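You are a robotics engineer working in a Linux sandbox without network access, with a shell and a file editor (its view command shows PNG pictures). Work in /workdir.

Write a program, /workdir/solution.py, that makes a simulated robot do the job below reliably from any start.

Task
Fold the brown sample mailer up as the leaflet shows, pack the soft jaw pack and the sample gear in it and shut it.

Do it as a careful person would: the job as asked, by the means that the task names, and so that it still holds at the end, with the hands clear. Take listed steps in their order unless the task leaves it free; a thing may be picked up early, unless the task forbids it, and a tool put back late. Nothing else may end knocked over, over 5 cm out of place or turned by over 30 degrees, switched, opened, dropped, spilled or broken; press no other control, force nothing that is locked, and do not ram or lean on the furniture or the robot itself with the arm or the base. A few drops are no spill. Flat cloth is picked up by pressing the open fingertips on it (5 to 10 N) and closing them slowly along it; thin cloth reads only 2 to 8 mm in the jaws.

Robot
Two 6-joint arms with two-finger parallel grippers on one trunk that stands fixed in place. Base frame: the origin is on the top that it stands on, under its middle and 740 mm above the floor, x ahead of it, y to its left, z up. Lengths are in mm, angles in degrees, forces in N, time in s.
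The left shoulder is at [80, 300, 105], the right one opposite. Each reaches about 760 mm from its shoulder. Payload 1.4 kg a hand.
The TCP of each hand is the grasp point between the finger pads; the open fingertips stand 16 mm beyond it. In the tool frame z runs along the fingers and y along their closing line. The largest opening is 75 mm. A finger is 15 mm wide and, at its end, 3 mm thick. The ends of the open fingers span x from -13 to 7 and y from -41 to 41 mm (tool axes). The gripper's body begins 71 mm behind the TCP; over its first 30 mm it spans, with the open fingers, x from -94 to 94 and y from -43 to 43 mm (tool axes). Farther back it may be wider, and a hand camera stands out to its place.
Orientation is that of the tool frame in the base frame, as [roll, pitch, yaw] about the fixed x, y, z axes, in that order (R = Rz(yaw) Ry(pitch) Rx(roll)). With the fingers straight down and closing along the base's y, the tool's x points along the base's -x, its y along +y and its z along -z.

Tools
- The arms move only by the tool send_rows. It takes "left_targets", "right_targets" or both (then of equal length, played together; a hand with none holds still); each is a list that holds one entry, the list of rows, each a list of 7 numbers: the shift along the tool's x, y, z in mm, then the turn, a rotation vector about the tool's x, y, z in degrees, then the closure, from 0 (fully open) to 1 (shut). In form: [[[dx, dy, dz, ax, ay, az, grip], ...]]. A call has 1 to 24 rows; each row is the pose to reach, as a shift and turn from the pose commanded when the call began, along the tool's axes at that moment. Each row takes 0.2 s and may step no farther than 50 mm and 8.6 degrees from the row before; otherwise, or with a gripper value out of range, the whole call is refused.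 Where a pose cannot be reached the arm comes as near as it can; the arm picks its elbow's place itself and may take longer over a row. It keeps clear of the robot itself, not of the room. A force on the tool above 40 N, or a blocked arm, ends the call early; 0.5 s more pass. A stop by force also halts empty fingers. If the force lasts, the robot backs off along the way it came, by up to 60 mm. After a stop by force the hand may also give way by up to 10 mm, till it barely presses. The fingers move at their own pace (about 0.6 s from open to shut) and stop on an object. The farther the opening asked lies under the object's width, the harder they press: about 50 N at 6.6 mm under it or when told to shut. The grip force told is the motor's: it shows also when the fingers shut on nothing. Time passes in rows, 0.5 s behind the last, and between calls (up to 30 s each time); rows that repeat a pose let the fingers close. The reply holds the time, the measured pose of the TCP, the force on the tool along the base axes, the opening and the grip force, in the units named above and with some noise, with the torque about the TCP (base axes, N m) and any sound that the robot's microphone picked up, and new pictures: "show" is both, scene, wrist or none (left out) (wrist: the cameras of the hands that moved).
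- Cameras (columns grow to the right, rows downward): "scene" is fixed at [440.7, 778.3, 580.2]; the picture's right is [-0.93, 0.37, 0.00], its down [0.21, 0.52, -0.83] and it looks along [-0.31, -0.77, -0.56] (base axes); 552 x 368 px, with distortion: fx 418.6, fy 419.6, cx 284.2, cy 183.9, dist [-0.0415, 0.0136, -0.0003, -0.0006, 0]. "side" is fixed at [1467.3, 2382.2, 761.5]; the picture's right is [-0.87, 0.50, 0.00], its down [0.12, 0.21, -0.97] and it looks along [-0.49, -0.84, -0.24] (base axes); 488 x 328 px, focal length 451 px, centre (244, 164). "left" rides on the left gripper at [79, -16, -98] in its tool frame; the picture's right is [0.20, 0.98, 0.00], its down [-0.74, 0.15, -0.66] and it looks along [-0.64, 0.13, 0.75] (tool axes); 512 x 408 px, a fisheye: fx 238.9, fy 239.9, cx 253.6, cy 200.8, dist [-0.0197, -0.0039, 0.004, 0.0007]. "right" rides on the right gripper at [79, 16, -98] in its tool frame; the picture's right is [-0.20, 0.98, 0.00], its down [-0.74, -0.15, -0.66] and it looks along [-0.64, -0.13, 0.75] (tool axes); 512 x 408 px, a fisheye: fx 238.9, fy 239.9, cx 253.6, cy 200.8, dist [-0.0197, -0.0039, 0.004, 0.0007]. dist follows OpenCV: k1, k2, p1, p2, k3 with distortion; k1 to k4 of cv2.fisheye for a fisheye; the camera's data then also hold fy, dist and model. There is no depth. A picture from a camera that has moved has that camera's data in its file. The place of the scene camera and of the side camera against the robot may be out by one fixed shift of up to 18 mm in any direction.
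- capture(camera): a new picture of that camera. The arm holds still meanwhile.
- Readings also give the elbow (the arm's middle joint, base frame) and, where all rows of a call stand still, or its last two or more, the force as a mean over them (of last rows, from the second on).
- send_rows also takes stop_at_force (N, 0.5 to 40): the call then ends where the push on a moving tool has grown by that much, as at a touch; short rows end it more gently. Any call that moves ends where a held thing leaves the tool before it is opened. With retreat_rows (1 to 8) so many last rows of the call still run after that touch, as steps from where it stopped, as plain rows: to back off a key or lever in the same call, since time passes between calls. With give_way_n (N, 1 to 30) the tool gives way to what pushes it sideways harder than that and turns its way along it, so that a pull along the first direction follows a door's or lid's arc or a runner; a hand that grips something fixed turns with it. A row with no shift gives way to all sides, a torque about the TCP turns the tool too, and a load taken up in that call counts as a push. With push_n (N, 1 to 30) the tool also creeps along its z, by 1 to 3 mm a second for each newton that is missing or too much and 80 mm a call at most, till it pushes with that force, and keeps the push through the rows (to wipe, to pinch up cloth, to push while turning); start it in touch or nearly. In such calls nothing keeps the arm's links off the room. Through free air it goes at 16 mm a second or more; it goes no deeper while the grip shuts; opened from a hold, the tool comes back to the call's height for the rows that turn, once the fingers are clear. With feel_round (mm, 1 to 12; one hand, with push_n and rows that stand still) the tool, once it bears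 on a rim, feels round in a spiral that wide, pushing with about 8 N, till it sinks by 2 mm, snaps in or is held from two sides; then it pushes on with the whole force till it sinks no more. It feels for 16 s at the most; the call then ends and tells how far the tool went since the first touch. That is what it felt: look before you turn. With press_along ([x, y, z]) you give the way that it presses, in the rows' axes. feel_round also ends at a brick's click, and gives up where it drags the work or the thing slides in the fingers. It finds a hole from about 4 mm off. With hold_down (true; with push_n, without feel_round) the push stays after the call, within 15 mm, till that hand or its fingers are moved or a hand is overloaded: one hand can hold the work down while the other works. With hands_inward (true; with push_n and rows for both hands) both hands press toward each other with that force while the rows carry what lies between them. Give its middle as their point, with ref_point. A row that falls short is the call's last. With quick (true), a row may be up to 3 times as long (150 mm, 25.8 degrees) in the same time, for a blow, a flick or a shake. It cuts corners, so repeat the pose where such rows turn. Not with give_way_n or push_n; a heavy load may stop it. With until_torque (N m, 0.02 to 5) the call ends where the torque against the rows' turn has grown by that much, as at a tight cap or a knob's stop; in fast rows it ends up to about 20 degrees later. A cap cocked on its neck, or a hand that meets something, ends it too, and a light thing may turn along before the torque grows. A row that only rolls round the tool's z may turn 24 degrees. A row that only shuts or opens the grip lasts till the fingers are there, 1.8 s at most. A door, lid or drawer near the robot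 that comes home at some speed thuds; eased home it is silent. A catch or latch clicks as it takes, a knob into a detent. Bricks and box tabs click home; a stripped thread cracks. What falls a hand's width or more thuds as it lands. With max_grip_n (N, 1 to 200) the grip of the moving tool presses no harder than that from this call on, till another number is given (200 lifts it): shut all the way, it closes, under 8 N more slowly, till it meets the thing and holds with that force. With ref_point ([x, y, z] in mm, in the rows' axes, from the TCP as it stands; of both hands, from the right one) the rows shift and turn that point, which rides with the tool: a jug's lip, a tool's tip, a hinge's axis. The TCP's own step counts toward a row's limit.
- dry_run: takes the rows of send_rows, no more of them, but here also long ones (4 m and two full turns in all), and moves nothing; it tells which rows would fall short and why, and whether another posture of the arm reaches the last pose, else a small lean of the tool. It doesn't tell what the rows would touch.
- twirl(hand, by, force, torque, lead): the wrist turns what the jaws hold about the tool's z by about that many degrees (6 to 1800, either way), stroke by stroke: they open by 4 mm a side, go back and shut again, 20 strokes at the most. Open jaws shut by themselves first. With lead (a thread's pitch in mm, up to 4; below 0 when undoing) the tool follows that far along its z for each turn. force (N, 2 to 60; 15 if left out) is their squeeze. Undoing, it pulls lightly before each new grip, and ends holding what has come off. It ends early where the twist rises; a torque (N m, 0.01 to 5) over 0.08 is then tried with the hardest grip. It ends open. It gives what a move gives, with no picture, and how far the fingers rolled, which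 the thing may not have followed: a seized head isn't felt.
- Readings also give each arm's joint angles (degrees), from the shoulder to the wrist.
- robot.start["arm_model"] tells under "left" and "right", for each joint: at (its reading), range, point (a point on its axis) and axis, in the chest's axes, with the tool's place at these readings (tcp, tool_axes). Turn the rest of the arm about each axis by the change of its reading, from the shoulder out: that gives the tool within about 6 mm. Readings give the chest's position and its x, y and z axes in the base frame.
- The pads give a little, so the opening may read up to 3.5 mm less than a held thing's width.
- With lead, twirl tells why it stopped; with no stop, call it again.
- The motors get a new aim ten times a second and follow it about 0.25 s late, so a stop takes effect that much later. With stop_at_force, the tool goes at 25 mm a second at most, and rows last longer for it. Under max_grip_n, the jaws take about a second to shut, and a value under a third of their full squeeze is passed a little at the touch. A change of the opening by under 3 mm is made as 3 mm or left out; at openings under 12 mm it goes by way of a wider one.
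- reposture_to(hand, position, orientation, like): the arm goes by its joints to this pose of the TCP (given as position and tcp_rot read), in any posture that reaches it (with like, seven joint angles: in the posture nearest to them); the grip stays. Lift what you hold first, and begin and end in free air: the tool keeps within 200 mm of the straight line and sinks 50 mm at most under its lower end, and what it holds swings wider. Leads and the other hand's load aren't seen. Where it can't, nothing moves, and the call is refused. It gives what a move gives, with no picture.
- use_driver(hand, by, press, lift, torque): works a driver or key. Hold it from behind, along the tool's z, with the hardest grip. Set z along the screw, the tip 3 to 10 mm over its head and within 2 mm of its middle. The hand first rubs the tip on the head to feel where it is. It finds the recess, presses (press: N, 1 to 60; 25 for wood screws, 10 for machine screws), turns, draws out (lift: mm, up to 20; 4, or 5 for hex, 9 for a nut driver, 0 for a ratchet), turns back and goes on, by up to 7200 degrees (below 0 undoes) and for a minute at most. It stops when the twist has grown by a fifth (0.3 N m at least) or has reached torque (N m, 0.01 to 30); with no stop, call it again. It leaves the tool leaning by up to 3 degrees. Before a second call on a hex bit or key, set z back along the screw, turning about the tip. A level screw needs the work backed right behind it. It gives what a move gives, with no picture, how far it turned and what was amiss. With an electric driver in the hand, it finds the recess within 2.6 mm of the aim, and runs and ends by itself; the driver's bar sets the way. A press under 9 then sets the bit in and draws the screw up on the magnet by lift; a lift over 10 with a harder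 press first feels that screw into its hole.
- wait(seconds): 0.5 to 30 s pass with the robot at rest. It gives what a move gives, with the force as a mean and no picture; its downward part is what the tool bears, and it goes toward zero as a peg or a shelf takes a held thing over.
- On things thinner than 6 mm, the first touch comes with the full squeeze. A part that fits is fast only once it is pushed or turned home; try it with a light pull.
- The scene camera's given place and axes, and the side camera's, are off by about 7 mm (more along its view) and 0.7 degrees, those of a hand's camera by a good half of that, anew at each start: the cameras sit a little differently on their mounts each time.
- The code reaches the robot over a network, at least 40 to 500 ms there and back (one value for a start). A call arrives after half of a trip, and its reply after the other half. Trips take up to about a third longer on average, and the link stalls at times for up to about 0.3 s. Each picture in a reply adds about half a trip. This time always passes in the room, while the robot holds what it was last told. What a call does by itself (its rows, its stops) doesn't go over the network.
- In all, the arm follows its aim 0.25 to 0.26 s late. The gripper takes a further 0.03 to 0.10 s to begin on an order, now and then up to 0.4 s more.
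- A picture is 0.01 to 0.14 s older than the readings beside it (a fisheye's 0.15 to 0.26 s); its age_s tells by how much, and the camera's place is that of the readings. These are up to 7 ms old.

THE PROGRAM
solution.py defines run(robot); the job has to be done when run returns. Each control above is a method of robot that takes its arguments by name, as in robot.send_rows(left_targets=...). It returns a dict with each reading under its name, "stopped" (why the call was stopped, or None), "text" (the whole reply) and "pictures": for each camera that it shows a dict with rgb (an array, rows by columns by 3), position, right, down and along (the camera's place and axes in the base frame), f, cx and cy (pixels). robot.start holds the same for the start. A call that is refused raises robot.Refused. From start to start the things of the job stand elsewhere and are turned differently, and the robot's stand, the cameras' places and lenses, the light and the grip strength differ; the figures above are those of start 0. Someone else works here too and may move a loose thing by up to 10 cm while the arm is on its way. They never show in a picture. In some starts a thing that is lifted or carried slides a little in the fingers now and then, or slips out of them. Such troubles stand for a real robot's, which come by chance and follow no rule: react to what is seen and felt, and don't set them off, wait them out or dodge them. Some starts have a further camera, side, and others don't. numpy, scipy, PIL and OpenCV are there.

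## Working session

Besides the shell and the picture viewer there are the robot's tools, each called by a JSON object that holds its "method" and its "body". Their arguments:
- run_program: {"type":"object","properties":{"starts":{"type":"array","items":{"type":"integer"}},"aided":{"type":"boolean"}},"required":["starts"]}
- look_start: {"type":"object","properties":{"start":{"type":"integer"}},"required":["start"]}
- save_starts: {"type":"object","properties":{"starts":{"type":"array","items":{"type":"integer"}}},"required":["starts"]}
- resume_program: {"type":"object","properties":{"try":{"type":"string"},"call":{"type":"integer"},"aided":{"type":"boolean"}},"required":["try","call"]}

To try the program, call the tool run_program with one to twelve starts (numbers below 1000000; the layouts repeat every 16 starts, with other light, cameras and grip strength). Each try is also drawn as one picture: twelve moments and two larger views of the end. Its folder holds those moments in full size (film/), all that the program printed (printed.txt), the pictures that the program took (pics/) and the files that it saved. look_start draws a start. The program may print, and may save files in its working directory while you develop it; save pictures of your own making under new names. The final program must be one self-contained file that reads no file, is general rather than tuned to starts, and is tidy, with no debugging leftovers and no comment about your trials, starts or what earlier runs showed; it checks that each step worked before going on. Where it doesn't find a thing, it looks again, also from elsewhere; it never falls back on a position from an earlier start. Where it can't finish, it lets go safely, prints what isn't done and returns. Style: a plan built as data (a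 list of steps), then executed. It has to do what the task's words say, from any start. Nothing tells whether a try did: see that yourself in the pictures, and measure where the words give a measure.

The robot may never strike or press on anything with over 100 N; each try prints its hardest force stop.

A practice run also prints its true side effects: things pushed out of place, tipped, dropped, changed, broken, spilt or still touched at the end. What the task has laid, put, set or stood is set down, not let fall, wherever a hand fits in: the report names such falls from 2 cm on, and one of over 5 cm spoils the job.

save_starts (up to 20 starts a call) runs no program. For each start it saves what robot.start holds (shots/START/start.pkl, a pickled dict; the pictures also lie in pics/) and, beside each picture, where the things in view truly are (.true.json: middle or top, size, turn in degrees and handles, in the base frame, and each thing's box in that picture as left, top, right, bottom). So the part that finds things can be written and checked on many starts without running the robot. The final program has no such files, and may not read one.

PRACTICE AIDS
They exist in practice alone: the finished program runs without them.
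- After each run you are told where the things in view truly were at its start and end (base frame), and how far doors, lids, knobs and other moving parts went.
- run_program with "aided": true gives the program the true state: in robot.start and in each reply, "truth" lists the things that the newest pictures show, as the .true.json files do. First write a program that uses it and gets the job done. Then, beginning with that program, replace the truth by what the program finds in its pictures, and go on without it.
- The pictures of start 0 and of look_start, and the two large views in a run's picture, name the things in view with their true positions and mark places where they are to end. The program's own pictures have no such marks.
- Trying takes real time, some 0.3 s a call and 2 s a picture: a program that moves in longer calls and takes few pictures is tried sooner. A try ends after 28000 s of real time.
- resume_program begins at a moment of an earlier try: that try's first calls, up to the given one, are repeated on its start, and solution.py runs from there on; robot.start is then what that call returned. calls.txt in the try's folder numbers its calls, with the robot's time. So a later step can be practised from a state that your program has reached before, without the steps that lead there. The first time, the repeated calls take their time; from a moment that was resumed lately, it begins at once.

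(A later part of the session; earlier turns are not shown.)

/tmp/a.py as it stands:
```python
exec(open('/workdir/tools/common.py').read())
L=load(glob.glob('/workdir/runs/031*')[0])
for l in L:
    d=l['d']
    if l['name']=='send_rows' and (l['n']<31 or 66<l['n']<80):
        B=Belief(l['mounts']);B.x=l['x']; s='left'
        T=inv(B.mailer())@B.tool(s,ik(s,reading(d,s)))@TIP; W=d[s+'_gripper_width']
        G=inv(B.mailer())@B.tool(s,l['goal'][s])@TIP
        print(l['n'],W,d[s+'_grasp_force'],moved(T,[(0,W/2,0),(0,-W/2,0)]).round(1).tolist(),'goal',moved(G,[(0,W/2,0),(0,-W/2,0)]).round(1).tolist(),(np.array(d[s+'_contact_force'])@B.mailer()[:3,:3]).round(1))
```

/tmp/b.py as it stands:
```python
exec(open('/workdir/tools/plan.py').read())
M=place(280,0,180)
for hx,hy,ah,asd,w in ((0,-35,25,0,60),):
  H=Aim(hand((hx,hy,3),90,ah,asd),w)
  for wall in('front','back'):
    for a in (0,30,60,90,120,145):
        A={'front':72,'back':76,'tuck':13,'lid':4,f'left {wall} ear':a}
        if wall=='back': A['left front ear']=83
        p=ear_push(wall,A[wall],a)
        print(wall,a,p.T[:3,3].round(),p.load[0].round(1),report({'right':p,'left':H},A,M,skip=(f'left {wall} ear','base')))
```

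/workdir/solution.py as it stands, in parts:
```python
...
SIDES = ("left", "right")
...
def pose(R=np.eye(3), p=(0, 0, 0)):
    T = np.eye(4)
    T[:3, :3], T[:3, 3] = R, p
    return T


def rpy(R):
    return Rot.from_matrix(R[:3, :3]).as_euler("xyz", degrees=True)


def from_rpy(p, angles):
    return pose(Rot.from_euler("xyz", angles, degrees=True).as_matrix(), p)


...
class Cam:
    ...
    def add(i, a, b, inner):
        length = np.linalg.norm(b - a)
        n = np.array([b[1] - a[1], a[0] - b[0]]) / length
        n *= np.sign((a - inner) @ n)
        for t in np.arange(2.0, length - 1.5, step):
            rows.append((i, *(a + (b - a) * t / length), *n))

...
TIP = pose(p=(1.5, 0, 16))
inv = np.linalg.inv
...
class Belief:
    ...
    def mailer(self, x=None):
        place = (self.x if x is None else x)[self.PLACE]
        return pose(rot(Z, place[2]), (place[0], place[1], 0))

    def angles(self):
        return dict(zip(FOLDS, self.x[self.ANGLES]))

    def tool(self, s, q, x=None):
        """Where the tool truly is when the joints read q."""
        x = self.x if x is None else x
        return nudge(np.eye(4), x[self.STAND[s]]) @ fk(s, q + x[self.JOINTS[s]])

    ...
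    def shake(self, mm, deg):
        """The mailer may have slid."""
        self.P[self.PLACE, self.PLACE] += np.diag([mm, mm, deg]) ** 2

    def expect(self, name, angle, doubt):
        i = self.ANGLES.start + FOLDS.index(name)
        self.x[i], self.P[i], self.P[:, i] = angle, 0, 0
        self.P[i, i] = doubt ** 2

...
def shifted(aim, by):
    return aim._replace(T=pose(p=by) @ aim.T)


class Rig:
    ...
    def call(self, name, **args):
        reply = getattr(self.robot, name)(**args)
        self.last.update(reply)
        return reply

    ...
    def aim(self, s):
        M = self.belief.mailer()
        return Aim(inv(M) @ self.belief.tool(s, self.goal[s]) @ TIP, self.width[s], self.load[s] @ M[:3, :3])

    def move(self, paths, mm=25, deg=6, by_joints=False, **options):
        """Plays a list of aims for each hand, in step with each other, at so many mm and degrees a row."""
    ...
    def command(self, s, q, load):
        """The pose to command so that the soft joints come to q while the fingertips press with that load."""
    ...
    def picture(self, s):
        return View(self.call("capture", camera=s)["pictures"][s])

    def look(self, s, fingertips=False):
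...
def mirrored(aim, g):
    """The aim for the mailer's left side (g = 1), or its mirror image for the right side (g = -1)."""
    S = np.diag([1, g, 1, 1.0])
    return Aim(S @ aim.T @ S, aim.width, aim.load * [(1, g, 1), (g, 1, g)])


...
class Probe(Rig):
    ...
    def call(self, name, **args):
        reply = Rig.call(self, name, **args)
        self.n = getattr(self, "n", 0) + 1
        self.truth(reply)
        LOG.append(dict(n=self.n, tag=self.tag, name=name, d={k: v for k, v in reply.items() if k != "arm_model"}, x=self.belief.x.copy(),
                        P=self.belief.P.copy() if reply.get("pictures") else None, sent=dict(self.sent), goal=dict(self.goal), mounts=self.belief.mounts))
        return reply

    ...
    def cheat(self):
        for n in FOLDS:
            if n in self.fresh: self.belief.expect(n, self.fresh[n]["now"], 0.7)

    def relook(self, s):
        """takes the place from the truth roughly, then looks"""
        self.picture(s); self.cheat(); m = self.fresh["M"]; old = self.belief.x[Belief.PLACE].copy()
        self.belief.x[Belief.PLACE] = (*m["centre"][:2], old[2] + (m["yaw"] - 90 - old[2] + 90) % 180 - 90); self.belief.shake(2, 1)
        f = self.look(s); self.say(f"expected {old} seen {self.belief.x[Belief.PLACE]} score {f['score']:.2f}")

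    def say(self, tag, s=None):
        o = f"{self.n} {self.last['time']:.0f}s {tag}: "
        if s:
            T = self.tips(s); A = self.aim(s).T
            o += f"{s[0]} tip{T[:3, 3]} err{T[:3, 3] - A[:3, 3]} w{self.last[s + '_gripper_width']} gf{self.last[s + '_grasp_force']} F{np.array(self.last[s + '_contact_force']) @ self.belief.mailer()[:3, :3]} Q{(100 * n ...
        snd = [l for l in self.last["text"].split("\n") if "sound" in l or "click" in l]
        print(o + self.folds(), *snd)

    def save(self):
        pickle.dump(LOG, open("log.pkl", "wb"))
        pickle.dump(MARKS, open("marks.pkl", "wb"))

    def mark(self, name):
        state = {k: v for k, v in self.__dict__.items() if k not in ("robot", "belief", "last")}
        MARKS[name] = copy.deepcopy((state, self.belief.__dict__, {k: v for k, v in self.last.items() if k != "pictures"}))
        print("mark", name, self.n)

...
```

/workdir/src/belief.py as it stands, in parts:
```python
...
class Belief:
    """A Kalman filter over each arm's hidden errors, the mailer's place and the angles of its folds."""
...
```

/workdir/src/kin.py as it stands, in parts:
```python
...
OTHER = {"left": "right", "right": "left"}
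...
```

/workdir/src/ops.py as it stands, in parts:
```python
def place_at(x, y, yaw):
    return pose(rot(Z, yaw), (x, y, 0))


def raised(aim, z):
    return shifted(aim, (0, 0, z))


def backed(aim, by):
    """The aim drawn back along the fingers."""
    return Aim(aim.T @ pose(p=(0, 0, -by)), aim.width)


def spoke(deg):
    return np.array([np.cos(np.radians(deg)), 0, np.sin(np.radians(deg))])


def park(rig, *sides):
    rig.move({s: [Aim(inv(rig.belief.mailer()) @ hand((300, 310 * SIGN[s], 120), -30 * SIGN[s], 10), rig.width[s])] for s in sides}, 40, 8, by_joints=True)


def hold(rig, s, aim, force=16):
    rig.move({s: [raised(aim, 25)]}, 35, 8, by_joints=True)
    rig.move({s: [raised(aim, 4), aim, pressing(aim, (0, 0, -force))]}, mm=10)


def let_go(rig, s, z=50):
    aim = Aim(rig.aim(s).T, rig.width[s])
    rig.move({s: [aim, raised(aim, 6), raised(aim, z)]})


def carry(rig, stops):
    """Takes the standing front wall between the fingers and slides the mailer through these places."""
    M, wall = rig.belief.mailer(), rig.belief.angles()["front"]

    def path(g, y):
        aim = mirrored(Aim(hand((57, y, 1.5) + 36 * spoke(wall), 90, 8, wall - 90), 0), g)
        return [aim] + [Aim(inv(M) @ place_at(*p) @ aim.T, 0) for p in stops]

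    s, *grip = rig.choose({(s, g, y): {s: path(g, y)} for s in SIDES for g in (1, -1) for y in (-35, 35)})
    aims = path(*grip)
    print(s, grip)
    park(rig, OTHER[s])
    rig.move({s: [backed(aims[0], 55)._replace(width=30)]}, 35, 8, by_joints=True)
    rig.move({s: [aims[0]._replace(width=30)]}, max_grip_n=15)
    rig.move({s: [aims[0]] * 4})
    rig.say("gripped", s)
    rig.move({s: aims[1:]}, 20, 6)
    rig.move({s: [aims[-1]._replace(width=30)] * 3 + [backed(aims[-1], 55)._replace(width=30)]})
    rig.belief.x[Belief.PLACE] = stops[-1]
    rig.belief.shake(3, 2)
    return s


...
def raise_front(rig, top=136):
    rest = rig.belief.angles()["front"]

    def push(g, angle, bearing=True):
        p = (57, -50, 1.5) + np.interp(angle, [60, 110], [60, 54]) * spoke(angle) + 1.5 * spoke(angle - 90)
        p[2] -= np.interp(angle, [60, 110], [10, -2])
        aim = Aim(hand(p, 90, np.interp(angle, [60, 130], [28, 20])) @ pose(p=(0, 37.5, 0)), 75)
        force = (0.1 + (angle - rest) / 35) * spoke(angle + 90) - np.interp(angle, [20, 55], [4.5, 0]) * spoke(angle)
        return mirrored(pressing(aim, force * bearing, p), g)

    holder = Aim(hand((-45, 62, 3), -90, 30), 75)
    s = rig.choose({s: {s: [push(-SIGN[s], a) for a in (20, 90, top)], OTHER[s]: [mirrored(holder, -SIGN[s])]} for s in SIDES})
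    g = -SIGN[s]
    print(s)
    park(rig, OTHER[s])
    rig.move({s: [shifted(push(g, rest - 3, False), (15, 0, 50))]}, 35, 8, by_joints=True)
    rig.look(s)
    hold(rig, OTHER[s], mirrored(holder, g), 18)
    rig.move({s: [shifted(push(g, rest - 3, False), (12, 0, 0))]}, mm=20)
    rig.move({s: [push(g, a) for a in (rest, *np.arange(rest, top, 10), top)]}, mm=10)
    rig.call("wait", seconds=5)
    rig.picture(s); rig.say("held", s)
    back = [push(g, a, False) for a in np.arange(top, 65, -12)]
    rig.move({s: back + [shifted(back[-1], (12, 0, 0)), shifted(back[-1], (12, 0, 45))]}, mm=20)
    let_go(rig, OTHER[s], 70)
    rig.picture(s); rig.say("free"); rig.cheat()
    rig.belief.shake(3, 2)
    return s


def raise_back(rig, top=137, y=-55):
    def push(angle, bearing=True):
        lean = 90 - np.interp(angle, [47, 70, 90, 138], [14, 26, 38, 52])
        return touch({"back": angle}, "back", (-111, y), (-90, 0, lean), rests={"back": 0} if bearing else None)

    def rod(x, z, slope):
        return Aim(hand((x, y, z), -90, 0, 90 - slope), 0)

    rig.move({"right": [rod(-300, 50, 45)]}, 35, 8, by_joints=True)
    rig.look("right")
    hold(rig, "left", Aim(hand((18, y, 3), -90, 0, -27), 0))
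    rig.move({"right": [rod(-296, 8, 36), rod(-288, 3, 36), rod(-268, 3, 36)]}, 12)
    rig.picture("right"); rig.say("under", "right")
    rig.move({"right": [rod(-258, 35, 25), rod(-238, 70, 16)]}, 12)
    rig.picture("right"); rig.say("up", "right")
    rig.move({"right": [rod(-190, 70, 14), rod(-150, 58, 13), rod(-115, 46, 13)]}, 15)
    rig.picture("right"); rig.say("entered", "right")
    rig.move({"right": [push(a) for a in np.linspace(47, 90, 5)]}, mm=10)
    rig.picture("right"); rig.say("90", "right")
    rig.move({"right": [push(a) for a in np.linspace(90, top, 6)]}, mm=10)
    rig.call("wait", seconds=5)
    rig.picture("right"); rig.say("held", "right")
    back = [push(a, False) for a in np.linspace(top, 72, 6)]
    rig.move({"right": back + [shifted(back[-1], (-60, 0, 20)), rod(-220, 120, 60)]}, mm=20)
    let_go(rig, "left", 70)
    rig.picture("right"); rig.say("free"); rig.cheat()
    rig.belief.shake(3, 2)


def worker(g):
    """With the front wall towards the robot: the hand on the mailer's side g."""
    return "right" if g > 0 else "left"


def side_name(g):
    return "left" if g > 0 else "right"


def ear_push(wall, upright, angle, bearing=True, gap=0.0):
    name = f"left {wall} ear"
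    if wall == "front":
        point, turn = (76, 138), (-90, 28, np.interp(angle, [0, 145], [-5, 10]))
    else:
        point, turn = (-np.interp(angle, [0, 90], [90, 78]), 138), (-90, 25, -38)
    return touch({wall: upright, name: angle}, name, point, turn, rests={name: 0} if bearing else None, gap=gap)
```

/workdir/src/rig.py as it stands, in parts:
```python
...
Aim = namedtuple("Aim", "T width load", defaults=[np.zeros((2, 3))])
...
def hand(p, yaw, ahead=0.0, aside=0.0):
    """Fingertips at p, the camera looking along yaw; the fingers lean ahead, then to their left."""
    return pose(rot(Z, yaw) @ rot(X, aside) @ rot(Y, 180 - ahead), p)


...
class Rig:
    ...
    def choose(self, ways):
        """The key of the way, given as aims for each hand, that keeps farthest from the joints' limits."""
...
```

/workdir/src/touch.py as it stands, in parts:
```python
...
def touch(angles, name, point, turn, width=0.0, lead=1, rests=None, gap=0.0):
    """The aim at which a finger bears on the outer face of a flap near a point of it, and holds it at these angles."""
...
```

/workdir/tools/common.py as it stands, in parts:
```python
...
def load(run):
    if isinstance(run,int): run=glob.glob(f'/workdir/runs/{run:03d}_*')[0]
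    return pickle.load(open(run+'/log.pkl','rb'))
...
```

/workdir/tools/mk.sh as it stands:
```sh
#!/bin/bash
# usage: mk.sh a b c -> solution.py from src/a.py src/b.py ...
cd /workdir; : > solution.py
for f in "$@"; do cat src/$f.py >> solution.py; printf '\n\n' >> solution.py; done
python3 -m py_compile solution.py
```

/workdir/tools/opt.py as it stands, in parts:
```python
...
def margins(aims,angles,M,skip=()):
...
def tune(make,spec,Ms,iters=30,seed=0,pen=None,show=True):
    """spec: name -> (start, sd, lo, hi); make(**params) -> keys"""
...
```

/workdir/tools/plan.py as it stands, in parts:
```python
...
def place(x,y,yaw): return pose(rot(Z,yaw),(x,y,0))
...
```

```bash
cd /workdir; cat tools/opt.py; cat /tmp/o1.py; cat tools/mock.py; cat tools/show.py; cat tools/plan.py
```

```text
"""fast signed clearances + a small CMA optimiser. keys = [(aims{side:Aim}, angles, skip{side:panels})]"""
exec(open('/workdir/tools/plan.py').read())
from scipy.spatial import ConvexHull
_FZ=np.array([(x,y*np.interp(z,[-62,-40,-20,0,16],[24,21,12,6,2.5]),z) for z in(-62,-50,-40,-20,0,16) for x in(np.interp(z,[-50,-40,-20,0,16],[-92,-62,-35,-17,-4]),7) for y in(0,1)])
def _hull(P):
    e=ConvexHull(P).equations; return e[np.unique(e.round(3),axis=0,return_index=True)[1]]
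_H=[_hull(_FZ[(_FZ[:,2]>=a)&(_FZ[:,2]<=b)]) for a,b in((-20,16),(-40,-20),(-62,-40))]
def sd_box(p,lo,hi):
    d=np.maximum(np.array(lo)-p,p-np.array(hi)); return np.sqrt((np.maximum(d,0)**2).sum(1))+np.minimum(d.max(1),0)
def sd_cyl(p,a,b,r):
    a=np.array(a,float); u=np.array(b,float)-a; L=np.sqrt(u@u); u/=L; v=p-a; t=v@u
    d1=np.sqrt(np.maximum((v*v).sum(1)-t*t,0))-r; d2=abs(t-L/2)-L/2
    return np.hypot(np.maximum(d1,0),np.maximum(d2,0))+np.minimum(np.maximum(d1,d2),0)
loc=lambda F,p:(p-F[:3,3])@F[:3,:3]
_C=dict(f=_F[::7],plate=shell((-94,7),(-45,45),(-86,-62),16),cyl=cyl((-44,0,-86),(-44,0,-195),29,25)[::2],cam=shell((72,96),(-12,12),(-120,-96),24),motor=cyl((-30,0,74),(-100,0,74),32,30)[::2],pitch=cyl((0,-35,0),(0,35,0),32,35)[::2],fore=cyl((-60,0,40),(-60,0,245),28,40)[::3])
class Arm:
    def __init__(a,s,aim,M):
        a.s=s; a.T=M@aim.T@inv(TIP); a.q=ik(s,a.T); a.o=aim.width/2
        if a.q is None: return
        a.P=fk(s,a.q,True)[1]; cy=-16*SIGN[s]
        a.fing=tr(a.T,np.r_[_C['f']+(0,a.o,0),(_C['f']+(0,a.o,0))*(1,-1,1)])
        a.hand=tr(a.T,np.r_[_C['plate'],_C['cam']+(0,cy,0)])
        a.body=np.r_[a.hand,tr(a.T,_C['cyl']),tr(a.P[2],np.r_[_C['motor'],_C['pitch']])]; a.fore=tr(a.P[1],_C['fore'])
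    def fingers(a,p):
        p=loc(a.T,p); p[:,1]=abs(p[:,1])-a.o
        return np.min([(p@h[:,:3].T+h[:,3]).max(1) for h in _H],0)
    def rest(a,p):
        t=loc(a.T,p); w=loc(a.P[2],p); cy=-16*SIGN[a.s]
        return dict(plate=sd_box(t,(-94,-45,-86),(7,45,-62)).min(),cyl=sd_cyl(t,(-44,0,-86),(-44,0,-195),29).min(),cam=min(sd_box(t,(72,cy-12,-120),(96,cy+12,-96)).min(),sd_cyl(t,(-15,0,-120),(84,cy,-108),6).min()),
            motor=min(sd_cyl(w,(-30,0,74),(-100,0,74),32).min(),sd_cyl(w,(0,-35,0),(0,35,0),32).min()),fore=sd_cyl(loc(a.P[1],p),(-60,0,40),(-60,0,245),28).min())
def _pts(o,st=9):
    g=box((o[:,0].min(),o[:,0].max()),(o[:,1].min(),o[:,1].max()),(1.5,1.5),14)[::2]; g=g[depth_inside(o,g[:,:2])>2]
    e=np.vstack([np.linspace(a,b,int(np.linalg.norm(b-a)/6)+2)[:-1] for a,b in zip(o,np.roll(o,-1,0))]); return np.r_[g,np.c_[e,np.full(len(e),1.5)]]
_PTS={n:_pts(PANELS[n][3]) for n in NAMES}; _LAB=np.concatenate([[i]*len(_PTS[n]) for i,n in enumerate(NAMES)]); _CACHE={}
def card(angles,M):
    k=(tuple(sorted(angles.items())),M.tobytes())
    if k not in _CACHE:
        if len(_CACHE)>3000: _CACHE.clear()
        F=folded(angles); P=np.vstack([tr(M@F[n],_PTS[n]) for n in NAMES]); up=P[:,2]>4.5; _CACHE[k]=P[up],_LAB[up]
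    return _CACHE[k]
def margins(aims,angles,M,skip=()):
    o={}; A={s:Arm(s,a,M) for s,a in aims.items()}; P,lab=card(angles,M)
    for s,a in A.items():
        c=s[0]
        if a.q is None: return {c+'reach':-100-np.linalg.norm(a.T[:3,3]-a.T[:3,2]*166-(60,300*SIGN[s],105))/10}
        m=np.minimum(a.q-LO,HI-a.q)-(0,0,15,0,10,0); o[f'{c}:q{m.argmin()+1}']=m.min()*1.5
        o[c+':floor']=a.body[:,2].min()-3
        B=np.r_[a.body,a.fing]; o[c+':pole']=(np.hypot(B[:,0],B[:,1])-np.where(B[:,2]<80,46,20)).min()-5
        o[c+':base']=np.hypot(np.maximum(np.hypot(B[:,0]-60,abs(B[:,1])-300)-45,0),np.maximum(B[:,2]-140,0)).min()-12
        H=np.r_[a.hand,a.fing]; o[c+':self']=min(sd_cyl(loc(a.P[1],H),(-60,0,40),(-60,0,245),28).min(),sd_cyl(loc(a.P[0],H),(0,0,0),(0,0,264),35).min())-5
        if len(P):
            r=a.rest(P); k=min(r,key=r.get); o[f'{c}:{k}/card']=r[k]-1.5
            keep=~np.isin(lab,[NAMES.index(n) for n in skip]); keep&=((P-a.T[:3,3])**2).sum(1)<130**2
            if keep.any(): d=a.fingers(P[keep]); o[f'{c}:fing/{NAMES[lab[keep][d.argmin()]]}']=(d.min()-1.5)*1.7
    if len(A)==2:
        l,r=A.values(); v=[]
        for a,b in((l,r),(r,l)):
            B=np.r_[b.body,b.fing,b.fore]; v+=[*a.rest(B).values(),a.fingers(b.fing).min()]
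        o['hh']=min(v)-10
    return o
def worst(keys,Ms,show=False):
    v=[]
    for aims,ang,skip in keys:
        o={}
        for M in Ms:
            for k,x in margins(aims,ang,M,skip).items(): o[k]=min(x,o.get(k,1e9))
        v+=list(o.values())
        if show: print('   ',' '.join(f'{k}={x:.0f}' for k,x in sorted(o.items(),key=lambda t:t[1])[:4]),*[a.T[:3,3].round() for a in aims.values()])
    v=np.array(v); m=v.min(); return m-4*np.log(np.exp(-(np.minimum(v,30)-m)/4).sum())*0.5,m
def cma(f,x0,sd,iters=40,lam=16,seed=0):
    rng=np.random.default_rng(seed); n=len(x0); m=np.array(x0,float); sd=np.array(sd,float); C=np.eye(n); mu=lam//2; w=np.log(mu+.5)-np.log(np.arange(1,mu+1)); w/=w.sum(); me=1/(w@w); sg=1.; ps=np.zeros(n); cs=(me+2)/(n+me+5); cm=min(.4,2*me/(n*n+me)+.05); best=(f(m),m)
    for it in range(iters):
        A=np.linalg.cholesky(C); z=rng.normal(size=(lam,n)); y=z@A.T; X_=m+sg*y*sd; v=np.array([f(x) for x in X_]); o=np.argsort(-v)[:mu]
        if v[o[0]]>best[0]: best=(v[o[0]],X_[o[0]])
        m=m+sg*(w@y[o])*sd; C=(1-cm)*C+cm*(y[o].T*w)@y[o]; ps=(1-cs)*ps+np.sqrt(cs*(2-cs)*me)*(w@z[o]); sg*=np.exp(cs/1.5*(np.linalg.norm(ps)/np.sqrt(n)-1))
    return best
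def tune(make,spec,Ms,iters=30,seed=0,pen=None,show=True):
    """spec: name -> (start, sd, lo, hi); make(**params) -> keys"""
    names=list(spec); S=np.array([spec[n] for n in names],float)
    def f(x):
        c=np.clip(x,S[:,2],S[:,3]); p=dict(zip(names,c))
        try: k=make(**p)
        except ValueError: return -500
        return worst(k,Ms)[0]-3*(((x-c)/S[:,1])**2).sum()-(pen(**p) if pen else 0)
    v,x=cma(f,S[:,0],S[:,1],iters,seed=seed); p={n:int(round(a)) for n,a in zip(names,np.clip(x,S[:,2],S[:,3]))}
    print(round(worst(make(**p),Ms)[1]),p,flush=True)
    if show: worst(make(**p),Ms,True)
    return p
exec(open('/workdir/tools/opt.py').read())
import time
Ms=[place(285,0,180)]
wall=sys.argv[1]; sg=1 if wall=='front' else -1; n=f'left {wall} ear'
def make(yaw,ah0,ah1,as0,as1,h0,h1,hx,hy,hyaw,hah,has):
    K=[]
    for a in (0,40,80,115,145):
        A={'front':75,'back':76,'tuck':13,'lid':4,n:a}; u=a/145
        if sys.argv[2]=='second': A['left front ear' if wall=='back' else 'left back ear']=83
        p=touch(A,n,(sg*(h0+(h1-h0)*u),138),(yaw,ah0+(ah1-ah0)*u,as0+(as1-as0)*u))
        K.append(({'right':p,'left':Aim(hand((hx,hy,3),hyaw,hah,has),0)},A,(n,)))
    return K
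t=time.time()
for yaw in (-90,180):
  tune(make,dict(yaw=(yaw,25,-270,0),ah0=(15,15,-40,40),ah1=(15,15,-40,40),as0=(0,15,-50,50),as1=(0,15,-50,50),h0=(80,8,70,95),h1=(80,8,70,95),hx=(0,15,-35,35),hy=(-50,15,-75,0),hyaw=(120,30,0,270),hah=(20,10,-30,30),has=(0,10,-25,25)),Ms,25)
print(time.time()-t)
"""Kinematic mock: follows the rows exactly, reports joint limits and clearances. usage: mock.py start"""
exec(open('/workdir/tools/common.py').read()); exec(open('/workdir/tools/geom.py').read())
def own_base(P):
    A,n=cloud({k:v for k,v in P.items() if k not in('upper','fore')}); d=np.minimum(*[np.hypot(np.maximum(np.hypot(A[:,0]-60,A[:,1]-g*300)-45,0),np.maximum(A[:,2]-140,0)) for g in(1,-1)]); return d.min()
class Mock:
    class Refused(Exception): pass
    def __init__(s,n):
        s.start=pickle.load(open(f'/workdir/shots/{n}/start.pkl','rb'))
        s.start['truth']=json.load(open(f'/workdir/shots/{n}/pics/000_scene.true.json'))['things']
        s.T={h:from_rpy(s.start[h+'_position'],s.start[h+'_tcp_rot']) for h in SIDES}; s.g={h:0 for h in SIDES}; s.t=0; s.n=0
    def rep(s):
        s.n+=1
        d=dict(s.start); d['time']=round(s.t,1)
        for h in SIDES:
            d[h+'_position']=list(s.T[h][:3,3]); d[h+'_tcp_rot']=list(rpy(s.T[h])); d[h+'_gripper_width']=75*(1-s.g[h]); d[h+'_joint angles']=list(np.insert(ik(h,s.T[h]),2,0))
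        return d
    def reposture_to(s,hand,position,orientation,**k):
        s.T[hand]=from_rpy(position,orientation); return s.rep()
    def send_rows(s,left_targets=None,right_targets=None,**k):
        R={h:r[0] for h,r in (('left',left_targets),('right',right_targets)) if r}
        T0=dict(s.T); W={}
        def w(k,v,lim):
            if v[0]<lim and (k not in W or v[0]<W[k][0]): W[k]=(round(float(v[0])),*map(str,v[1:]))
        for i in range(len(next(iter(R.values())))):
            for h in R:
                r=R[h][i]; T=T0[h]@pose(Rot.from_rotvec(np.radians(r[3:6])).as_matrix(),r[:3]); s.g[h]=r[6]
                q=ik(h,T); assert q is not None,(h,T)
                m=np.minimum(q-LO,HI-q); w(h+' joint',(m.min(),m.argmin()+1),3); s.T[h]=T
            P={h:parts(h,s.T[h],s.g[h]) for h in SIDES}
            w('hands',gap(P['left'],P['right']),15)
            for h in R: w(h+' own base',(own_base(P[h]),''),25); w(h+' pole',pole(P[h]),15); w(h+' floor',floor(P[h]),12)
            s.t+=.2
        s.t+=.5
        if W:
            import traceback; st=[f for f in traceback.extract_stack() if f.filename=='<string>' and f.name not in('call','send','move','run')]
            L=open('/workdir/solution.py').read().split('\n'); W={k:v for k,v in W.items() if not('floor' in k and st and 'pinch(P, tilt' in L[st[-1].lineno-1])}
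            if W: sys.stderr.write(f'call {s.n+1} {[f.name for f in st]} {L[st[-1].lineno-1].strip()[:60] if st else ""}: {W}\n')
        return s.rep()
    def capture(s,camera): return s.rep()
    def wait(s,seconds):
        d=s.rep()
        for h in SIDES:
            if 38<d[h+'_gripper_width']<46: d[h+'_gripper_width']=57
        return d
    def dry_run(s,**k): return s.rep()
if __name__=='__main__':
    os.chdir('/tmp'); G={'__name__':'sol'}; exec(open('/workdir/solution.py').read(),G)
    if len(sys.argv)<3: G['print']=lambda *a,**k:None
    def cheat(s):
        f=sys._getframe(1); n=f.f_code.co_name; E=s.belief.expect
        if n=='pinch_up': e=f.f_locals['P'].edge[:3,3]; E(*(('front',18) if e[0]>90 else ('tuck',15) if e[0]<-250 else ('left inner' if e[1]>0 else 'right inner',14)),1); f.f_locals['rig'].last[f.f_locals['s']+'_gripper_width']=60
        if n=='raise_front': E('front',79,1)
        if n=='raise_back': E('back',79,1)
    if "Probe" in G: G["Probe"].cheat=cheat; G["Probe"].relook=lambda s,*a:[s.call("capture",camera="left") for _ in "ab"]
    if "Rig" in G:
        G["Rig"].look=lambda s,*a,**k:s.call("capture",camera="left") and dict(score=1,x=np.zeros(22)); G['Rig'].picture=lambda s,*a,**k:s.call('capture',camera='left') and None
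    m=Mock(int(sys.argv[1]))
    if 'Probe' in G:
        old=G['Probe'].resume
        def resume(robot,*a):
            r=old(robot,*a); m.T=dict(r.sent); m.g={h:1-r.width[h]/75 for h in SIDES}; m.n=r.n; return r
        G['Probe'].resume=resume
    G['run'](m); print('mock done',m.n,'calls',round(m.t),'s')
"""show.py RUN[_start] cols scale [crop=l,t,r,b] [ov] n n n : pictures of these calls from log.pkl -> pics/m.png"""
exec(open('/workdir/tools/common.py').read())
r=sys.argv[1]; run=glob.glob(f'/workdir/runs/{int(r.split("_")[0]):03d}_start'+(r.split('_')[1] if '_' in r else '*'))[0]
L={l['n']:l for l in load(run)}; cols,sc=int(sys.argv[2]),float(sys.argv[3]); A=sys.argv[4:]; crop=None; ov='ov' in A
for a in A:
    if a.startswith('crop='): crop=list(map(int,a[5:].split(',')))
ims=[]
for n in [int(a) for a in A if a.isdigit()]:
    for k,p in L[n]['d']['pictures'].items():
        im=cv2.resize(np.asarray(p['rgb'])[...,::-1],None,fx=sc,fy=sc,interpolation=cv2.INTER_CUBIC if sc>1 else cv2.INTER_AREA)
        if ov and k in SIDES:
            l=L.get(n+1,L[n]); B=Belief(l['mounts']); B.x=l['x']; v=View(p); T=B.eye(k,ik(k,reading(L[n]['d'] if k+'_position' in L[n]['d'] else L[n-1]['d'],k)))
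            m=match_edges(v,T,B.angles(),2.5); uv=v.project(edge_points(folded(B.angles()),T[:3,3])[0],T)
            for q,s,g in zip(uv,m['seen'],m['found']&(abs(m['offset'])<1.2)):
                if s: cv2.circle(im,tuple(int(round((u+.5)*sc-.5)) for u in q),1,(0,255,0) if g else (0,0,255),-1)
        c=crop or ([30,0,480,408] if k in SIDES else [0,0,552,368])
        im=im[int(c[1]*sc):int(c[3]*sc),int(c[0]*sc):int(c[2]*sc)].copy()
        cv2.putText(im,f'{n} {k}',(3,14),0,.5,(0,255,255),1); ims.append(im)
h=max(i.shape[0] for i in ims);w=max(i.shape[1] for i in ims)
W=np.zeros((h*((len(ims)+cols-1)//cols),w*cols,3),np.uint8)
for k,i in enumerate(ims): W[h*(k//cols):h*(k//cols)+i.shape[0],w*(k%cols):w*(k%cols)+i.shape[1]]=i
cv2.imwrite('/workdir/pics/m.png',W)
"""offline planning helpers"""
exec(open('/workdir/tools/common.py').read()); exec(open('/workdir/tools/geom.py').read())
exec(open('/workdir/src/rig.py').read()); exec(open('/workdir/src/prim.py').read())
import itertools
def body(s,a,M,margin=3):
    T=M@a.T@inv(TIP); q=ik(s,T)
    if q is None or (q<LO+margin).any() or (q>HI-margin).any(): return None
    return parts(s,T,1-a.width/75)
def place(x,y,yaw): return pose(rot(Z,yaw),(x,y,0))
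def card_gap(P,M,angles,skip=()):
    """least distance of body points to the card: (fingers, rest), each (mm, part, panel)"""
    A,n=cloud(P); keep=A[:,2]<300; A,n=A[keep],n[keep]; F=folded(angles); fing=(n=='fp')|(n=='fm'); best=[(99,'',''),(99,'','')]
    for name in NAMES:
        p=moved(inv(M@F[name]),A); dz=abs(p[:,2]-1.5)-1.5; near=dz<60
        if not near.any(): continue
        d=np.full(len(A),99.); d[near]=np.hypot(np.maximum(dz[near],0),np.maximum(-depth_inside(PANELS[name][3],p[near,:2]),0))
        for k,m in enumerate((fing,~fing)):
            if k==0 and name in skip: continue
            if m.any() and d[m].min()<best[k][0]: best[k]=(round(float(d[m].min()),1),str(n[m][d[m].argmin()]),name)
    return best
def own_base(P):
    A,n=cloud({k:v for k,v in P.items() if k not in('upper','fore')}); d=np.minimum(*[np.hypot(np.maximum(np.hypot(A[:,0]-60,A[:,1]-g*300)-45,0),np.maximum(A[:,2]-140,0)) for g in(1,-1)]); return d.min()
def self_gap(P):
    return gap({k:P[k] for k in('fp','fm','plate','cam')},{k:P[k] for k in('upper','fore')})[0]
def qof(s,a,M):
    return ik(s,M@a.T@inv(TIP))
def margin(s,a,M):
    q=qof(s,a,M)
    if q is None: return -99
    m=np.minimum(q-LO,HI-q); m[4]-=15; m[2]-=20
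    return m.min()
_G=box((-284,-118),(-140,140),(0,0),8); _GRID={n:_G[depth_inside(PANELS[n][3],_G[:,:2])>-3] for n in NAMES}
def card_pole(M,angles):
    F=folded(angles); A=np.vstack([moved(M@F[n],_GRID[n]) for n in ('lid','tuck','left wing','right wing')])
    return (np.hypot(A[:,0],A[:,1])-np.where(A[:,2]<80,46,20)).min()
def report(aims,angles,M,skip=()):
    o=[];B={}
    for s,a in aims.items():
        q=qof(s,a,M)
        if q is None: o.append(f'{s[0]}: unreachable'); continue
        P=B[s]=parts(s,M@a.T@inv(TIP),1-a.width/75); c=card_gap(P,M,angles,skip)
        o.append(f"{s[0]} q{q.round().astype(int)} m{margin(s,a,M):.0f} fl{floor(P)[0]:.0f} po{pole(P)[0]:.0f} ob{own_base(P):.0f} sg{self_gap(P):.0f} F{c[0][0]}:{c[0][2]} B{c[1][0]}:{c[1][1]}/{c[1][2]}")
    if len(B)==2: g=gap(B['left'],B['right']); o.append(f'hh{g[0]:.0f} {g[1]}/{g[2]}')
    return ' | '.join(o)
def score(aims,angles,M,skip=(),fing=False):
    """least of all margins (mm or deg)"""
    m=min(margin(s,a,M) for s,a in aims.items())
    if m<3: return m-50
    B={s:parts(s,M@a.T@inv(TIP),1-a.width/75) for s,a in aims.items()}
    for P in B.values():
        c=card_gap(P,M,angles,skip); m=min(m,floor(P)[0],pole(P)[0],own_base(P),self_gap(P),c[1][0],c[0][0]*3 if fing else 99)
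    if len(B)==2: m=min(m,gap(B['left'],B['right'])[0]-8)
    return m
OTHER={'left':'right','right':'left'}
def best_variant(variants,M,floor_=0):
    best=(-99,None)
    for tag,keys in variants:
        if any(margin(s,a,M)<max(3,best[0]) for aims,_ in keys for s,a in aims.items()): continue
        sc=99
        for aims,ang in keys:
            sc=min(sc,score(aims,ang,M))
            if sc<=max(best[0],floor_): break
        else: best=(round(sc),tag)
    return best
exec(open('/workdir/src/touch.py').read()); exec(open('/workdir/src/ops.py').read())
LAY=[(209,88,16),(240,112,-36),(237,88,29),(214,-4,-5),(217,94,18),(210,63,21),(249,28,-16),(292,-7,-9),(221,63,-34),(239,95,21),(252,108,31),(197,-1,25),(242,49,-27),(286,4,-6),(248,22,-18),(251,106,36)]
```

View /workdir/start0/pics/000_scene.png

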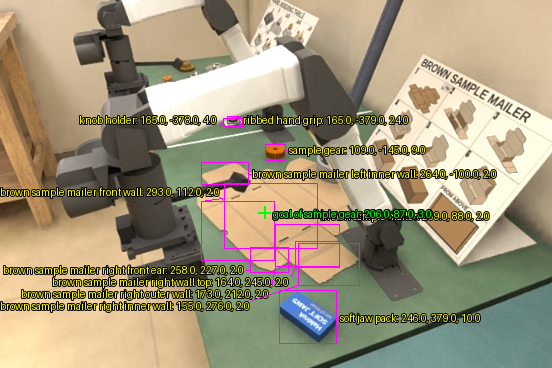

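```bash
cd /workdir; cat > /tmp/o2.py <<'EOF'
exec(open('/workdir/tools/opt.py').read())
Ms=[place(285,0,180)]
wall=sys.argv[1]; sg=1 if wall=='front' else -1; n=f'left {wall} ear'; TOP=135
H=Aim(hand((15,-40,3),175,22,-16),0)
def make(yaw,ah0,ah1,as0,as1,h0,h1):
    K=[]
    for a in (-8,0,35,70,105,TOP):
        A={'front':72,'back':74,'tuck':13,'lid':4,n:max(a,0)}; u=max(a,0)/TOP
        if wall=='front': A['left back ear']=80
        A[wall]+=np.interp(a,[0,45,90,TOP],[0,7,3,-5])
        p=touch(A,n,(sg*(h0+(h1-h0)*u),138),(yaw,ah0+(ah1-ah0)*u,as0+(as1-as0)*u),gap=12*(a<0))
        K.append(({'right':p,'left':H},A,(n,)))
    return K
for yaw,seed in ((-90,0),(-60,1),(-180,0),(-140,1)):
  tune(make,dict(yaw=(yaw,20,-270,0),ah0=(25,10,-40,42),ah1=(25,10,-40,42),as0=(-20 if yaw>-100 else 40,15,-60,60),as1=(-20 if yaw>-100 else 30,15,-60,60),h0=(84,5,76,92),h1=(78,3,76,80)),Ms,50,seed,show=seed==0)
EOF
export OMP_NUM_THREADS=1; (python3 /tmp/o2.py front > /tmp/a.txt &  python3 /tmp/o2.py back > /tmp/b.txt; wait); cat /tmp/a.txt /tmp/b.txt
```

```text
22 {'yaw': -78, 'ah0': 24, 'ah1': 18, 'as0': 11, 'as1': -23, 'h0': 90, 'h1': 77}
    l:plate/card=28 r:fing/front=30 l:fing/right wing=36 r:q3=40 [ 98. 138.  23.] [ 15. -40.   3.]
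    l:plate/card=28 l:fing/right wing=36 r:fing/front=38 l:q3=43 [ 86. 138.  27.] [ 15. -40.   3.]
    l:plate/card=22 l:fing/right wing=36 l:q3=43 r:q3=45 [ 52. 139.  33.] [ 15. -40.   3.]
    l:plate/card=23 l:fing/right wing=36 r:fing/front=40 l:q3=43 [ 29. 124.  35.] [ 15. -40.   3.]
    l:plate/card=28 hh=35 l:fing/right wing=36 r:fing/left back ear=37 [21. 98. 37.] [ 15. -40.   3.]
    l:plate/card=29 hh=33 r:plate/card=34 r:q3=35 [26. 76. 36.] [ 15. -40.   3.]
22 {'yaw': -83, 'ah0': 32, 'ah1': 28, 'as0': 8, 'as1': -17, 'h0': 89, 'h1': 78}
22 {'yaw': -191, 'ah0': 12, 'ah1': 14, 'as0': -9, 'as1': 21, 'h0': 90, 'h1': 78}
    l:plate/card=28 r:plate/card=34 l:fing/right wing=36 r:fing/front=36 [110. 138.  19.] [ 15. -40.   3.]
    l:plate/card=28 r:fing/front=34 hh=34 r:plate/card=35 [ 99. 138.  23.] [ 15. -40.   3.]
    l:plate/card=22 l:fing/right wing=36 r:fing/front=36 hh=41 [ 54. 140.  33.] [ 15. -40.   3.]
    l:plate/card=23 r:motor/card=32 l:fing/right wing=36 r:fing/left back ear=39 [ 26. 117.  36.] [ 15. -40.   3.]
    l:plate/card=28 r:plate/card=35 l:fing/right wing=36 r:fing/left back ear=41 [23. 90. 37.] [ 15. -40.   3.]
    l:plate/card=29 l:fing/right wing=36 r:fing/front=37 r:q3=39 [32. 70. 35.] [ 15. -40.   3.]
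22 {'yaw': -179, 'ah0': 20, 'ah1': 31, 'as0': -4, 'as1': 14, 'h0': 92, 'h1': 80}
18 {'yaw': -68, 'ah0': 42, 'ah1': 33, 'as0': -41, 'as1': -22, 'h0': 92, 'h1': 79}
    r:plate/card=18 r:floor=18 r:q6=18 r:fing/left wing=25 [-104.  138.   24.] [ 15. -40.   3.]
    r:q6=19 r:floor=21 r:plate/card=25 l:plate/card=28 [-93. 138.  28.] [ 15. -40.   3.]
    l:plate/card=20 r:q3=21 l:fing/right wing=25 r:plate/card=36 [-50. 138.  35.] [ 15. -40.   3.]
    r:q3=21 l:plate/card=21 l:fing/right wing=27 r:plate/card=30 [-25. 116.  37.] [ 15. -40.   3.]
    l:plate/card=28 r:plate/card=29 r:q3=30 l:fing/right wing=35 [-22.  89.  37.] [ 15. -40.   3.]
    r:plate/card=23 l:plate/card=28 r:fing/back=31 r:q3=42 [-34.  67.  34.] [ 15. -40.   3.]
17 {'yaw': -67, 'ah0': 41, 'ah1': 34, 'as0': -43, 'as1': -22, 'h0': 92, 'h1': 77}
20 {'yaw': -209, 'ah0': -11, 'ah1': 30, 'as0': 49, 'as1': 28, 'h0': 92, 'h1': 80}
    r:plate/card=27 l:plate/card=28 r:floor=30 l:fing/right wing=36 [-90. 138.  28.] [ 15. -40.   3.]
    l:plate/card=28 r:plate/card=30 r:floor=33 l:fing/right wing=36 [-79. 138.  32.] [ 15. -40.   3.]
    l:plate/card=20 l:fing/right wing=25 r:q3=30 r:plate/card=30 [-45. 135.  36.] [ 15. -40.   3.]
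    r:q3=20 l:plate/card=21 r:plate/card=24 l:fing/right wing=27 [-25. 117.  37.] [ 15. -40.   3.]
    r:q3=24 r:plate/card=24 l:plate/card=28 r:fing/left wing=32 [-22.  90.  38.] [ 15. -40.   3.]
    hh=27 r:cam/card=27 l:plate/card=28 r:q3=34 [-34.  67.  35.] [ 15. -40.   3.]
18 {'yaw': -185, 'ah0': 24, 'ah1': 39, 'as0': 44, 'as1': 15, 'h0': 92, 'h1': 80}
```

```bash
cd /workdir; cp tools/mock.py tools/mock_old.py; cat > tools/mock.py <<'EOF'
"""Kinematic mock: checks every intended row (true pose) for limits and clearances. usage: mock.py start [v]"""
exec(open('/workdir/tools/opt.py').read())
class Mock:
    class Refused(Exception): pass
    def __init__(s,n):
        s.start=pickle.load(open(f'/workdir/shots/{n}/start.pkl','rb'))
        s.start['truth']=json.load(open(f'/workdir/shots/{n}/pics/000_scene.true.json'))['things']
        s.T={h:from_rpy(s.start[h+'_position'],s.start[h+'_tcp_rot']) for h in SIDES}; s.g={h:0 for h in SIDES}; s.t=0; s.n=0
    def rep(s):
        s.n+=1
        d=dict(s.start); d['time']=round(s.t,1)
        for h in SIDES:
            d[h+'_position']=list(s.T[h][:3,3]); d[h+'_tcp_rot']=list(rpy(s.T[h])); d[h+'_gripper_width']=75*(1-s.g[h])
        return d
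    def reposture_to(s,hand,position,orientation,**k):
        s.T[hand]=from_rpy(position,orientation); return s.rep()
    def send_rows(s,left_targets=None,right_targets=None,**k):
        for h,r in (('left',left_targets),('right',right_targets)):
            if r: n=len(r[0]); r=r[0][-1]; s.T[h]=s.T[h]@pose(Rot.from_rotvec(np.radians(r[3:6])).as_matrix(),r[:3]); s.g[h]=r[6]
        s.t+=.5+.2*n
        return s.rep()
    def capture(s,camera): return s.rep()
    def wait(s,seconds):
        d=s.rep(); s.t+=seconds
        for h in SIDES:
            if 38<d[h+'_gripper_width']<46: d[h+'_gripper_width']=57
        return d
    def dry_run(s,**k): return s.rep()
def instrument(G,m,LIM=8):
    R=G['Rig']; move,command=R.move,R.command; Q={}
    def cmd(self,s,q,load):
        Q.setdefault(s,[]).append(q); return command(self,s,q,load)
    def mv(self,paths,*a,**k):
        Q.clear(); w0=dict(self.width); out=move(self,paths,*a,**k); M=self.belief.mailer(); ang={n:round(v) for n,v in self.belief.angles().items()}; W={}
        transit=k.get('by_joints') or (len(a)>2 and a[2])
        for i in range(len(next(iter(Q.values())))):
            aims={s:Aim(inv(M)@self.belief.tool(s,Q[s][i] if s in Q else self.goal[s])@TIP,max(self.width[s],w0[s] if i<3 else 0)) for s in SIDES}
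            for key,v in margins(aims,ang,M).items():
                if key!='hh' and key[0] not in [s[0] for s in Q]: continue
                if ('fing' in key and not transit) or v>=LIM: continue
                W[key]=min(W.get(key,99),round(v))
        if W:
            f=sys._getframe(1); sys.stderr.write(f'call {m.n} {f.f_back.f_code.co_name}>{f.f_code.co_name}:{f.f_lineno} {"T" if transit else ""} {W}\n')
        return out
    R.move,R.command=mv,cmd
    R.look=lambda s,*a,**k:s.call("capture",camera="left") and dict(score=1,x=np.zeros(22)); R.picture=lambda s,*a,**k:s.call('capture',camera='left') and None
    if 'Probe' in G:
        P=G['Probe']; P.cheat=lambda s:None; P.relook=lambda s,*a:[s.call("capture",camera="left") for _ in "ab"]; old=P.resume
        def resume(robot,*a):
            r=old(robot,*a); m.T=dict(r.sent); m.g={h:1-r.width[h]/75 for h in SIDES}; m.n=r.n; return r
        P.resume=resume
if __name__=='__main__':
    os.chdir('/tmp'); G={'__name__':'sol'}; exec(open('/workdir/solution.py').read(),G)
    if len(sys.argv)<3: G['print']=lambda *a,**k:None
    m=Mock(int(sys.argv[1])); instrument(G,m)
    G['run'](m); print('mock done',m.n,'calls',round(m.t),'s')
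EOF
python3 - <<'EOF'
import re
p='/workdir/src/ops.py'; s=open(p).read()
s=s[:s.index('def ear_push')]
s+='''EAR_TOP = 135


def ear_push(wall, upright, angle, bearing=True, gap=0.0):
    start, end = {"front": ((90, 175, 14, -5), (78, 175, 20, 20)), "back": ((-92, 153, -9, 48), (-80, 153, 30, 28))}[wall]
    x, *turn = np.add(start, np.subtract(end, start) * angle / EAR_TOP)
    name, upright = f"left {wall} ear", upright + np.interp(angle, [0, 45, 90, EAR_TOP], [0, 7, 3, -4]) * bearing
    return touch({wall: upright, name: angle}, name, (x, 138), turn, rests={name: 0} if bearing else None, gap=gap)


def fold_ear(rig, g, wall):
    s, name, upright = worker(g), f"{side_name(g)} {wall} ear", rig.belief.angles()[wall]

    def push(*args):
        return mirrored(ear_push(wall, upright, *args), g)

    rig.move({s: [backed(push(0, False, 14), 80)]}, 35, 8, by_joints=True)
    rig.move({s: [push(0, False, 14)]})
    rig.picture(s); rig.say("behind", s)
    rig.move({s: [push(a) for a in np.linspace(0, EAR_TOP, 10)]}, mm=12)
    rig.call("wait", seconds=4)
    rig.picture(s); rig.say("held", s)
    free = push(65, False, 6)
    rig.move({s: [push(110, False), push(85, False), free, raised(backed(free, 30), 45)]})
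    rig.belief.expect(name, 80, 6)
    rig.picture(s); rig.say("free"); rig.cheat()


def fold_ears(rig, g):
    park(rig, *SIDES)
    holder = mirrored(Aim(hand((15, -40, 3), 175, 22, -16), 0), g)
    rig.move({worker(-g): [raised(holder, 110)]}, 35, 8, by_joints=True)
    rig.look(worker(-g))
    hold(rig, worker(-g), holder)
    for wall in ("back", "front"):
        fold_ear(rig, g, wall)
    let_go(rig, worker(-g), 110)
'''
s=s.replace('''    rig.picture(s); rig.say("free"); rig.cheat()
    rig.belief.shake(3, 2)
    return s''','''    rig.belief.expect("front", 78, 5)
    rig.picture(s); rig.say("free"); rig.cheat()
    rig.belief.shake(3, 2)
    return s''')
s=s.replace('''    let_go(rig, "left", 70)
''','''    let_go(rig, "left", 70)
    rig.belief.expect("back", 75, 5)
''')
s=s.replace('def carry(rig, stops):','def carry(rig, stops, sides=SIDES):').replace('for s in SIDES for g in (1, -1) for y in (-35, 35)})','for s in sides for g in (1, -1) for y in (-35, 35)})')
open(p,'w').write(s)
EOF
cat > src/e14.py <<'EOF'
def run(robot):
    r = Probe.resume(robot, "035", "back")
    try:
        r.move({"right": [shifted(r.aim("right"), (-60, 0, 30))]})
        s = carry(r, [(285, 40, 92), (285, 30, 140)], ["left"]); r.relook(s)
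        r.move({s: [raised(r.aim(s), 30)]})
        s = carry(r, [(285, 0, 180)], ["left"]); r.relook(s)
        r.mark("p2")
        for g in (1, -1):
            fold_ears(r, g)
            r.mark(f"ears{g}")
    finally:
        r.save()
EOF
tools/mk.sh kin cam model track belief rig touch dbg ops e14; OMP_NUM_THREADS=1 python3 tools/mock.py 4
```

```text
call 88 run>carry:785  {'l:motor/card': -10, 'l:cyl/card': -7, 'l:cam/card': -8}
Traceback (most recent call last):
  File "/workdir/tools/mock.py", line 56, in <module>
    G['run'](m); print('mock done',m.n,'calls',round(m.t),'s')
    ~~~~~~~~^^^
  File "<string>", line 945, in run
  File "<string>", line 786, in carry
  File "/workdir/tools/mock.py", line 34, in mv
    Q.clear(); w0=dict(self.width); out=move(self,paths,*a,**k); M=self.belief.mailer(); ang={n:round(v) for n,v in self.belief.angles().items()}; W={}
                                        ~~~~^^^^^^^^^^^^^^^^^^^
  File "<string>", line 546, in move
  File "<string>", line 517, in solve
sol.Trouble: the left hand cannot reach [-31.  -7.  86.] [41.6 26.7 79.5 96.4 96.5 89.5]
```

```bash
cd /workdir; python3 - <<'EOF'
p='/workdir/src/ops.py'; s=open(p).read()
a=s.index('def carry'); b=s.index('Pinch = ')
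s=s[:a]+'''def carry(rig, stops, sides=SIDES):
    """Takes the standing front wall between the fingers and slides the mailer through these places."""
    M, rest = rig.belief.mailer(), rig.belief.angles()["front"]

    def grasp(g, y, wall=90, width=0):
        return mirrored(Aim(hand((57, y, 1.5) + 36 * spoke(wall), 90, 8, 90 - wall), width), g)

    def path(*grip):
        return [Aim(inv(M) @ place_at(*p) @ grasp(*grip).T, 0) for p in stops]

    s, *grip = rig.choose({(s, g, y): {s: [grasp(g, y)] + path(g, y)} for s in sides for g in (1, -1) for y in (-35, 35)})
    print(s, grip)
    park(rig, OTHER[s])
    around = grasp(*grip, rest, 30)
    rig.move({s: [backed(around, 60)]}, 35, 8, by_joints=True)
    rig.move({s: [around]}, max_grip_n=15)
    rig.move({s: [grasp(*grip, rest)] * 4 + [grasp(*grip)]})
    rig.say("gripped", s)
    rig.move({s: path(*grip)}, 20, 6)
    rig.belief.x[Belief.PLACE] = stops[-1]
    rig.belief.shake(3, 2)
    rig.move({s: [grasp(*grip, 80)] + [grasp(*grip, 80, 30)] * 3 + [backed(grasp(*grip, 80, 30), 60)]})
    return s


'''+s[b:]
open(p,'w').write(s)
p='/workdir/tools/mock.py'; s=open(p).read()
s=s.replace("if ('fing' in key and not transit) or v>=LIM: continue","if ('fing' in key and not transit) or v>=LIM or ('card' in key and a[:2]==(20,6)): continue")
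open(p,'w').write(s)
EOF
tools/mk.sh kin cam model track belief rig touch dbg ops e14; OMP_NUM_THREADS=1 python3 tools/mock.py 4 v | cut -c1-60 | grep -v "s [a-z]*:"
```

```text
left [-1, 35]
left [1, 35]
mark p2 101
mark ears1 123
mark ears-1 145
mock done 145 calls 105 scall 102 fold_ears>park:756 T {'l:plate/card': 3, 'l:fing/tuck': 3}
call 128 fold_ears>hold:761  {'r:plate/card': -3}
call 145 fold_ears>let_go:766  {'r:plate/card': -3}
```

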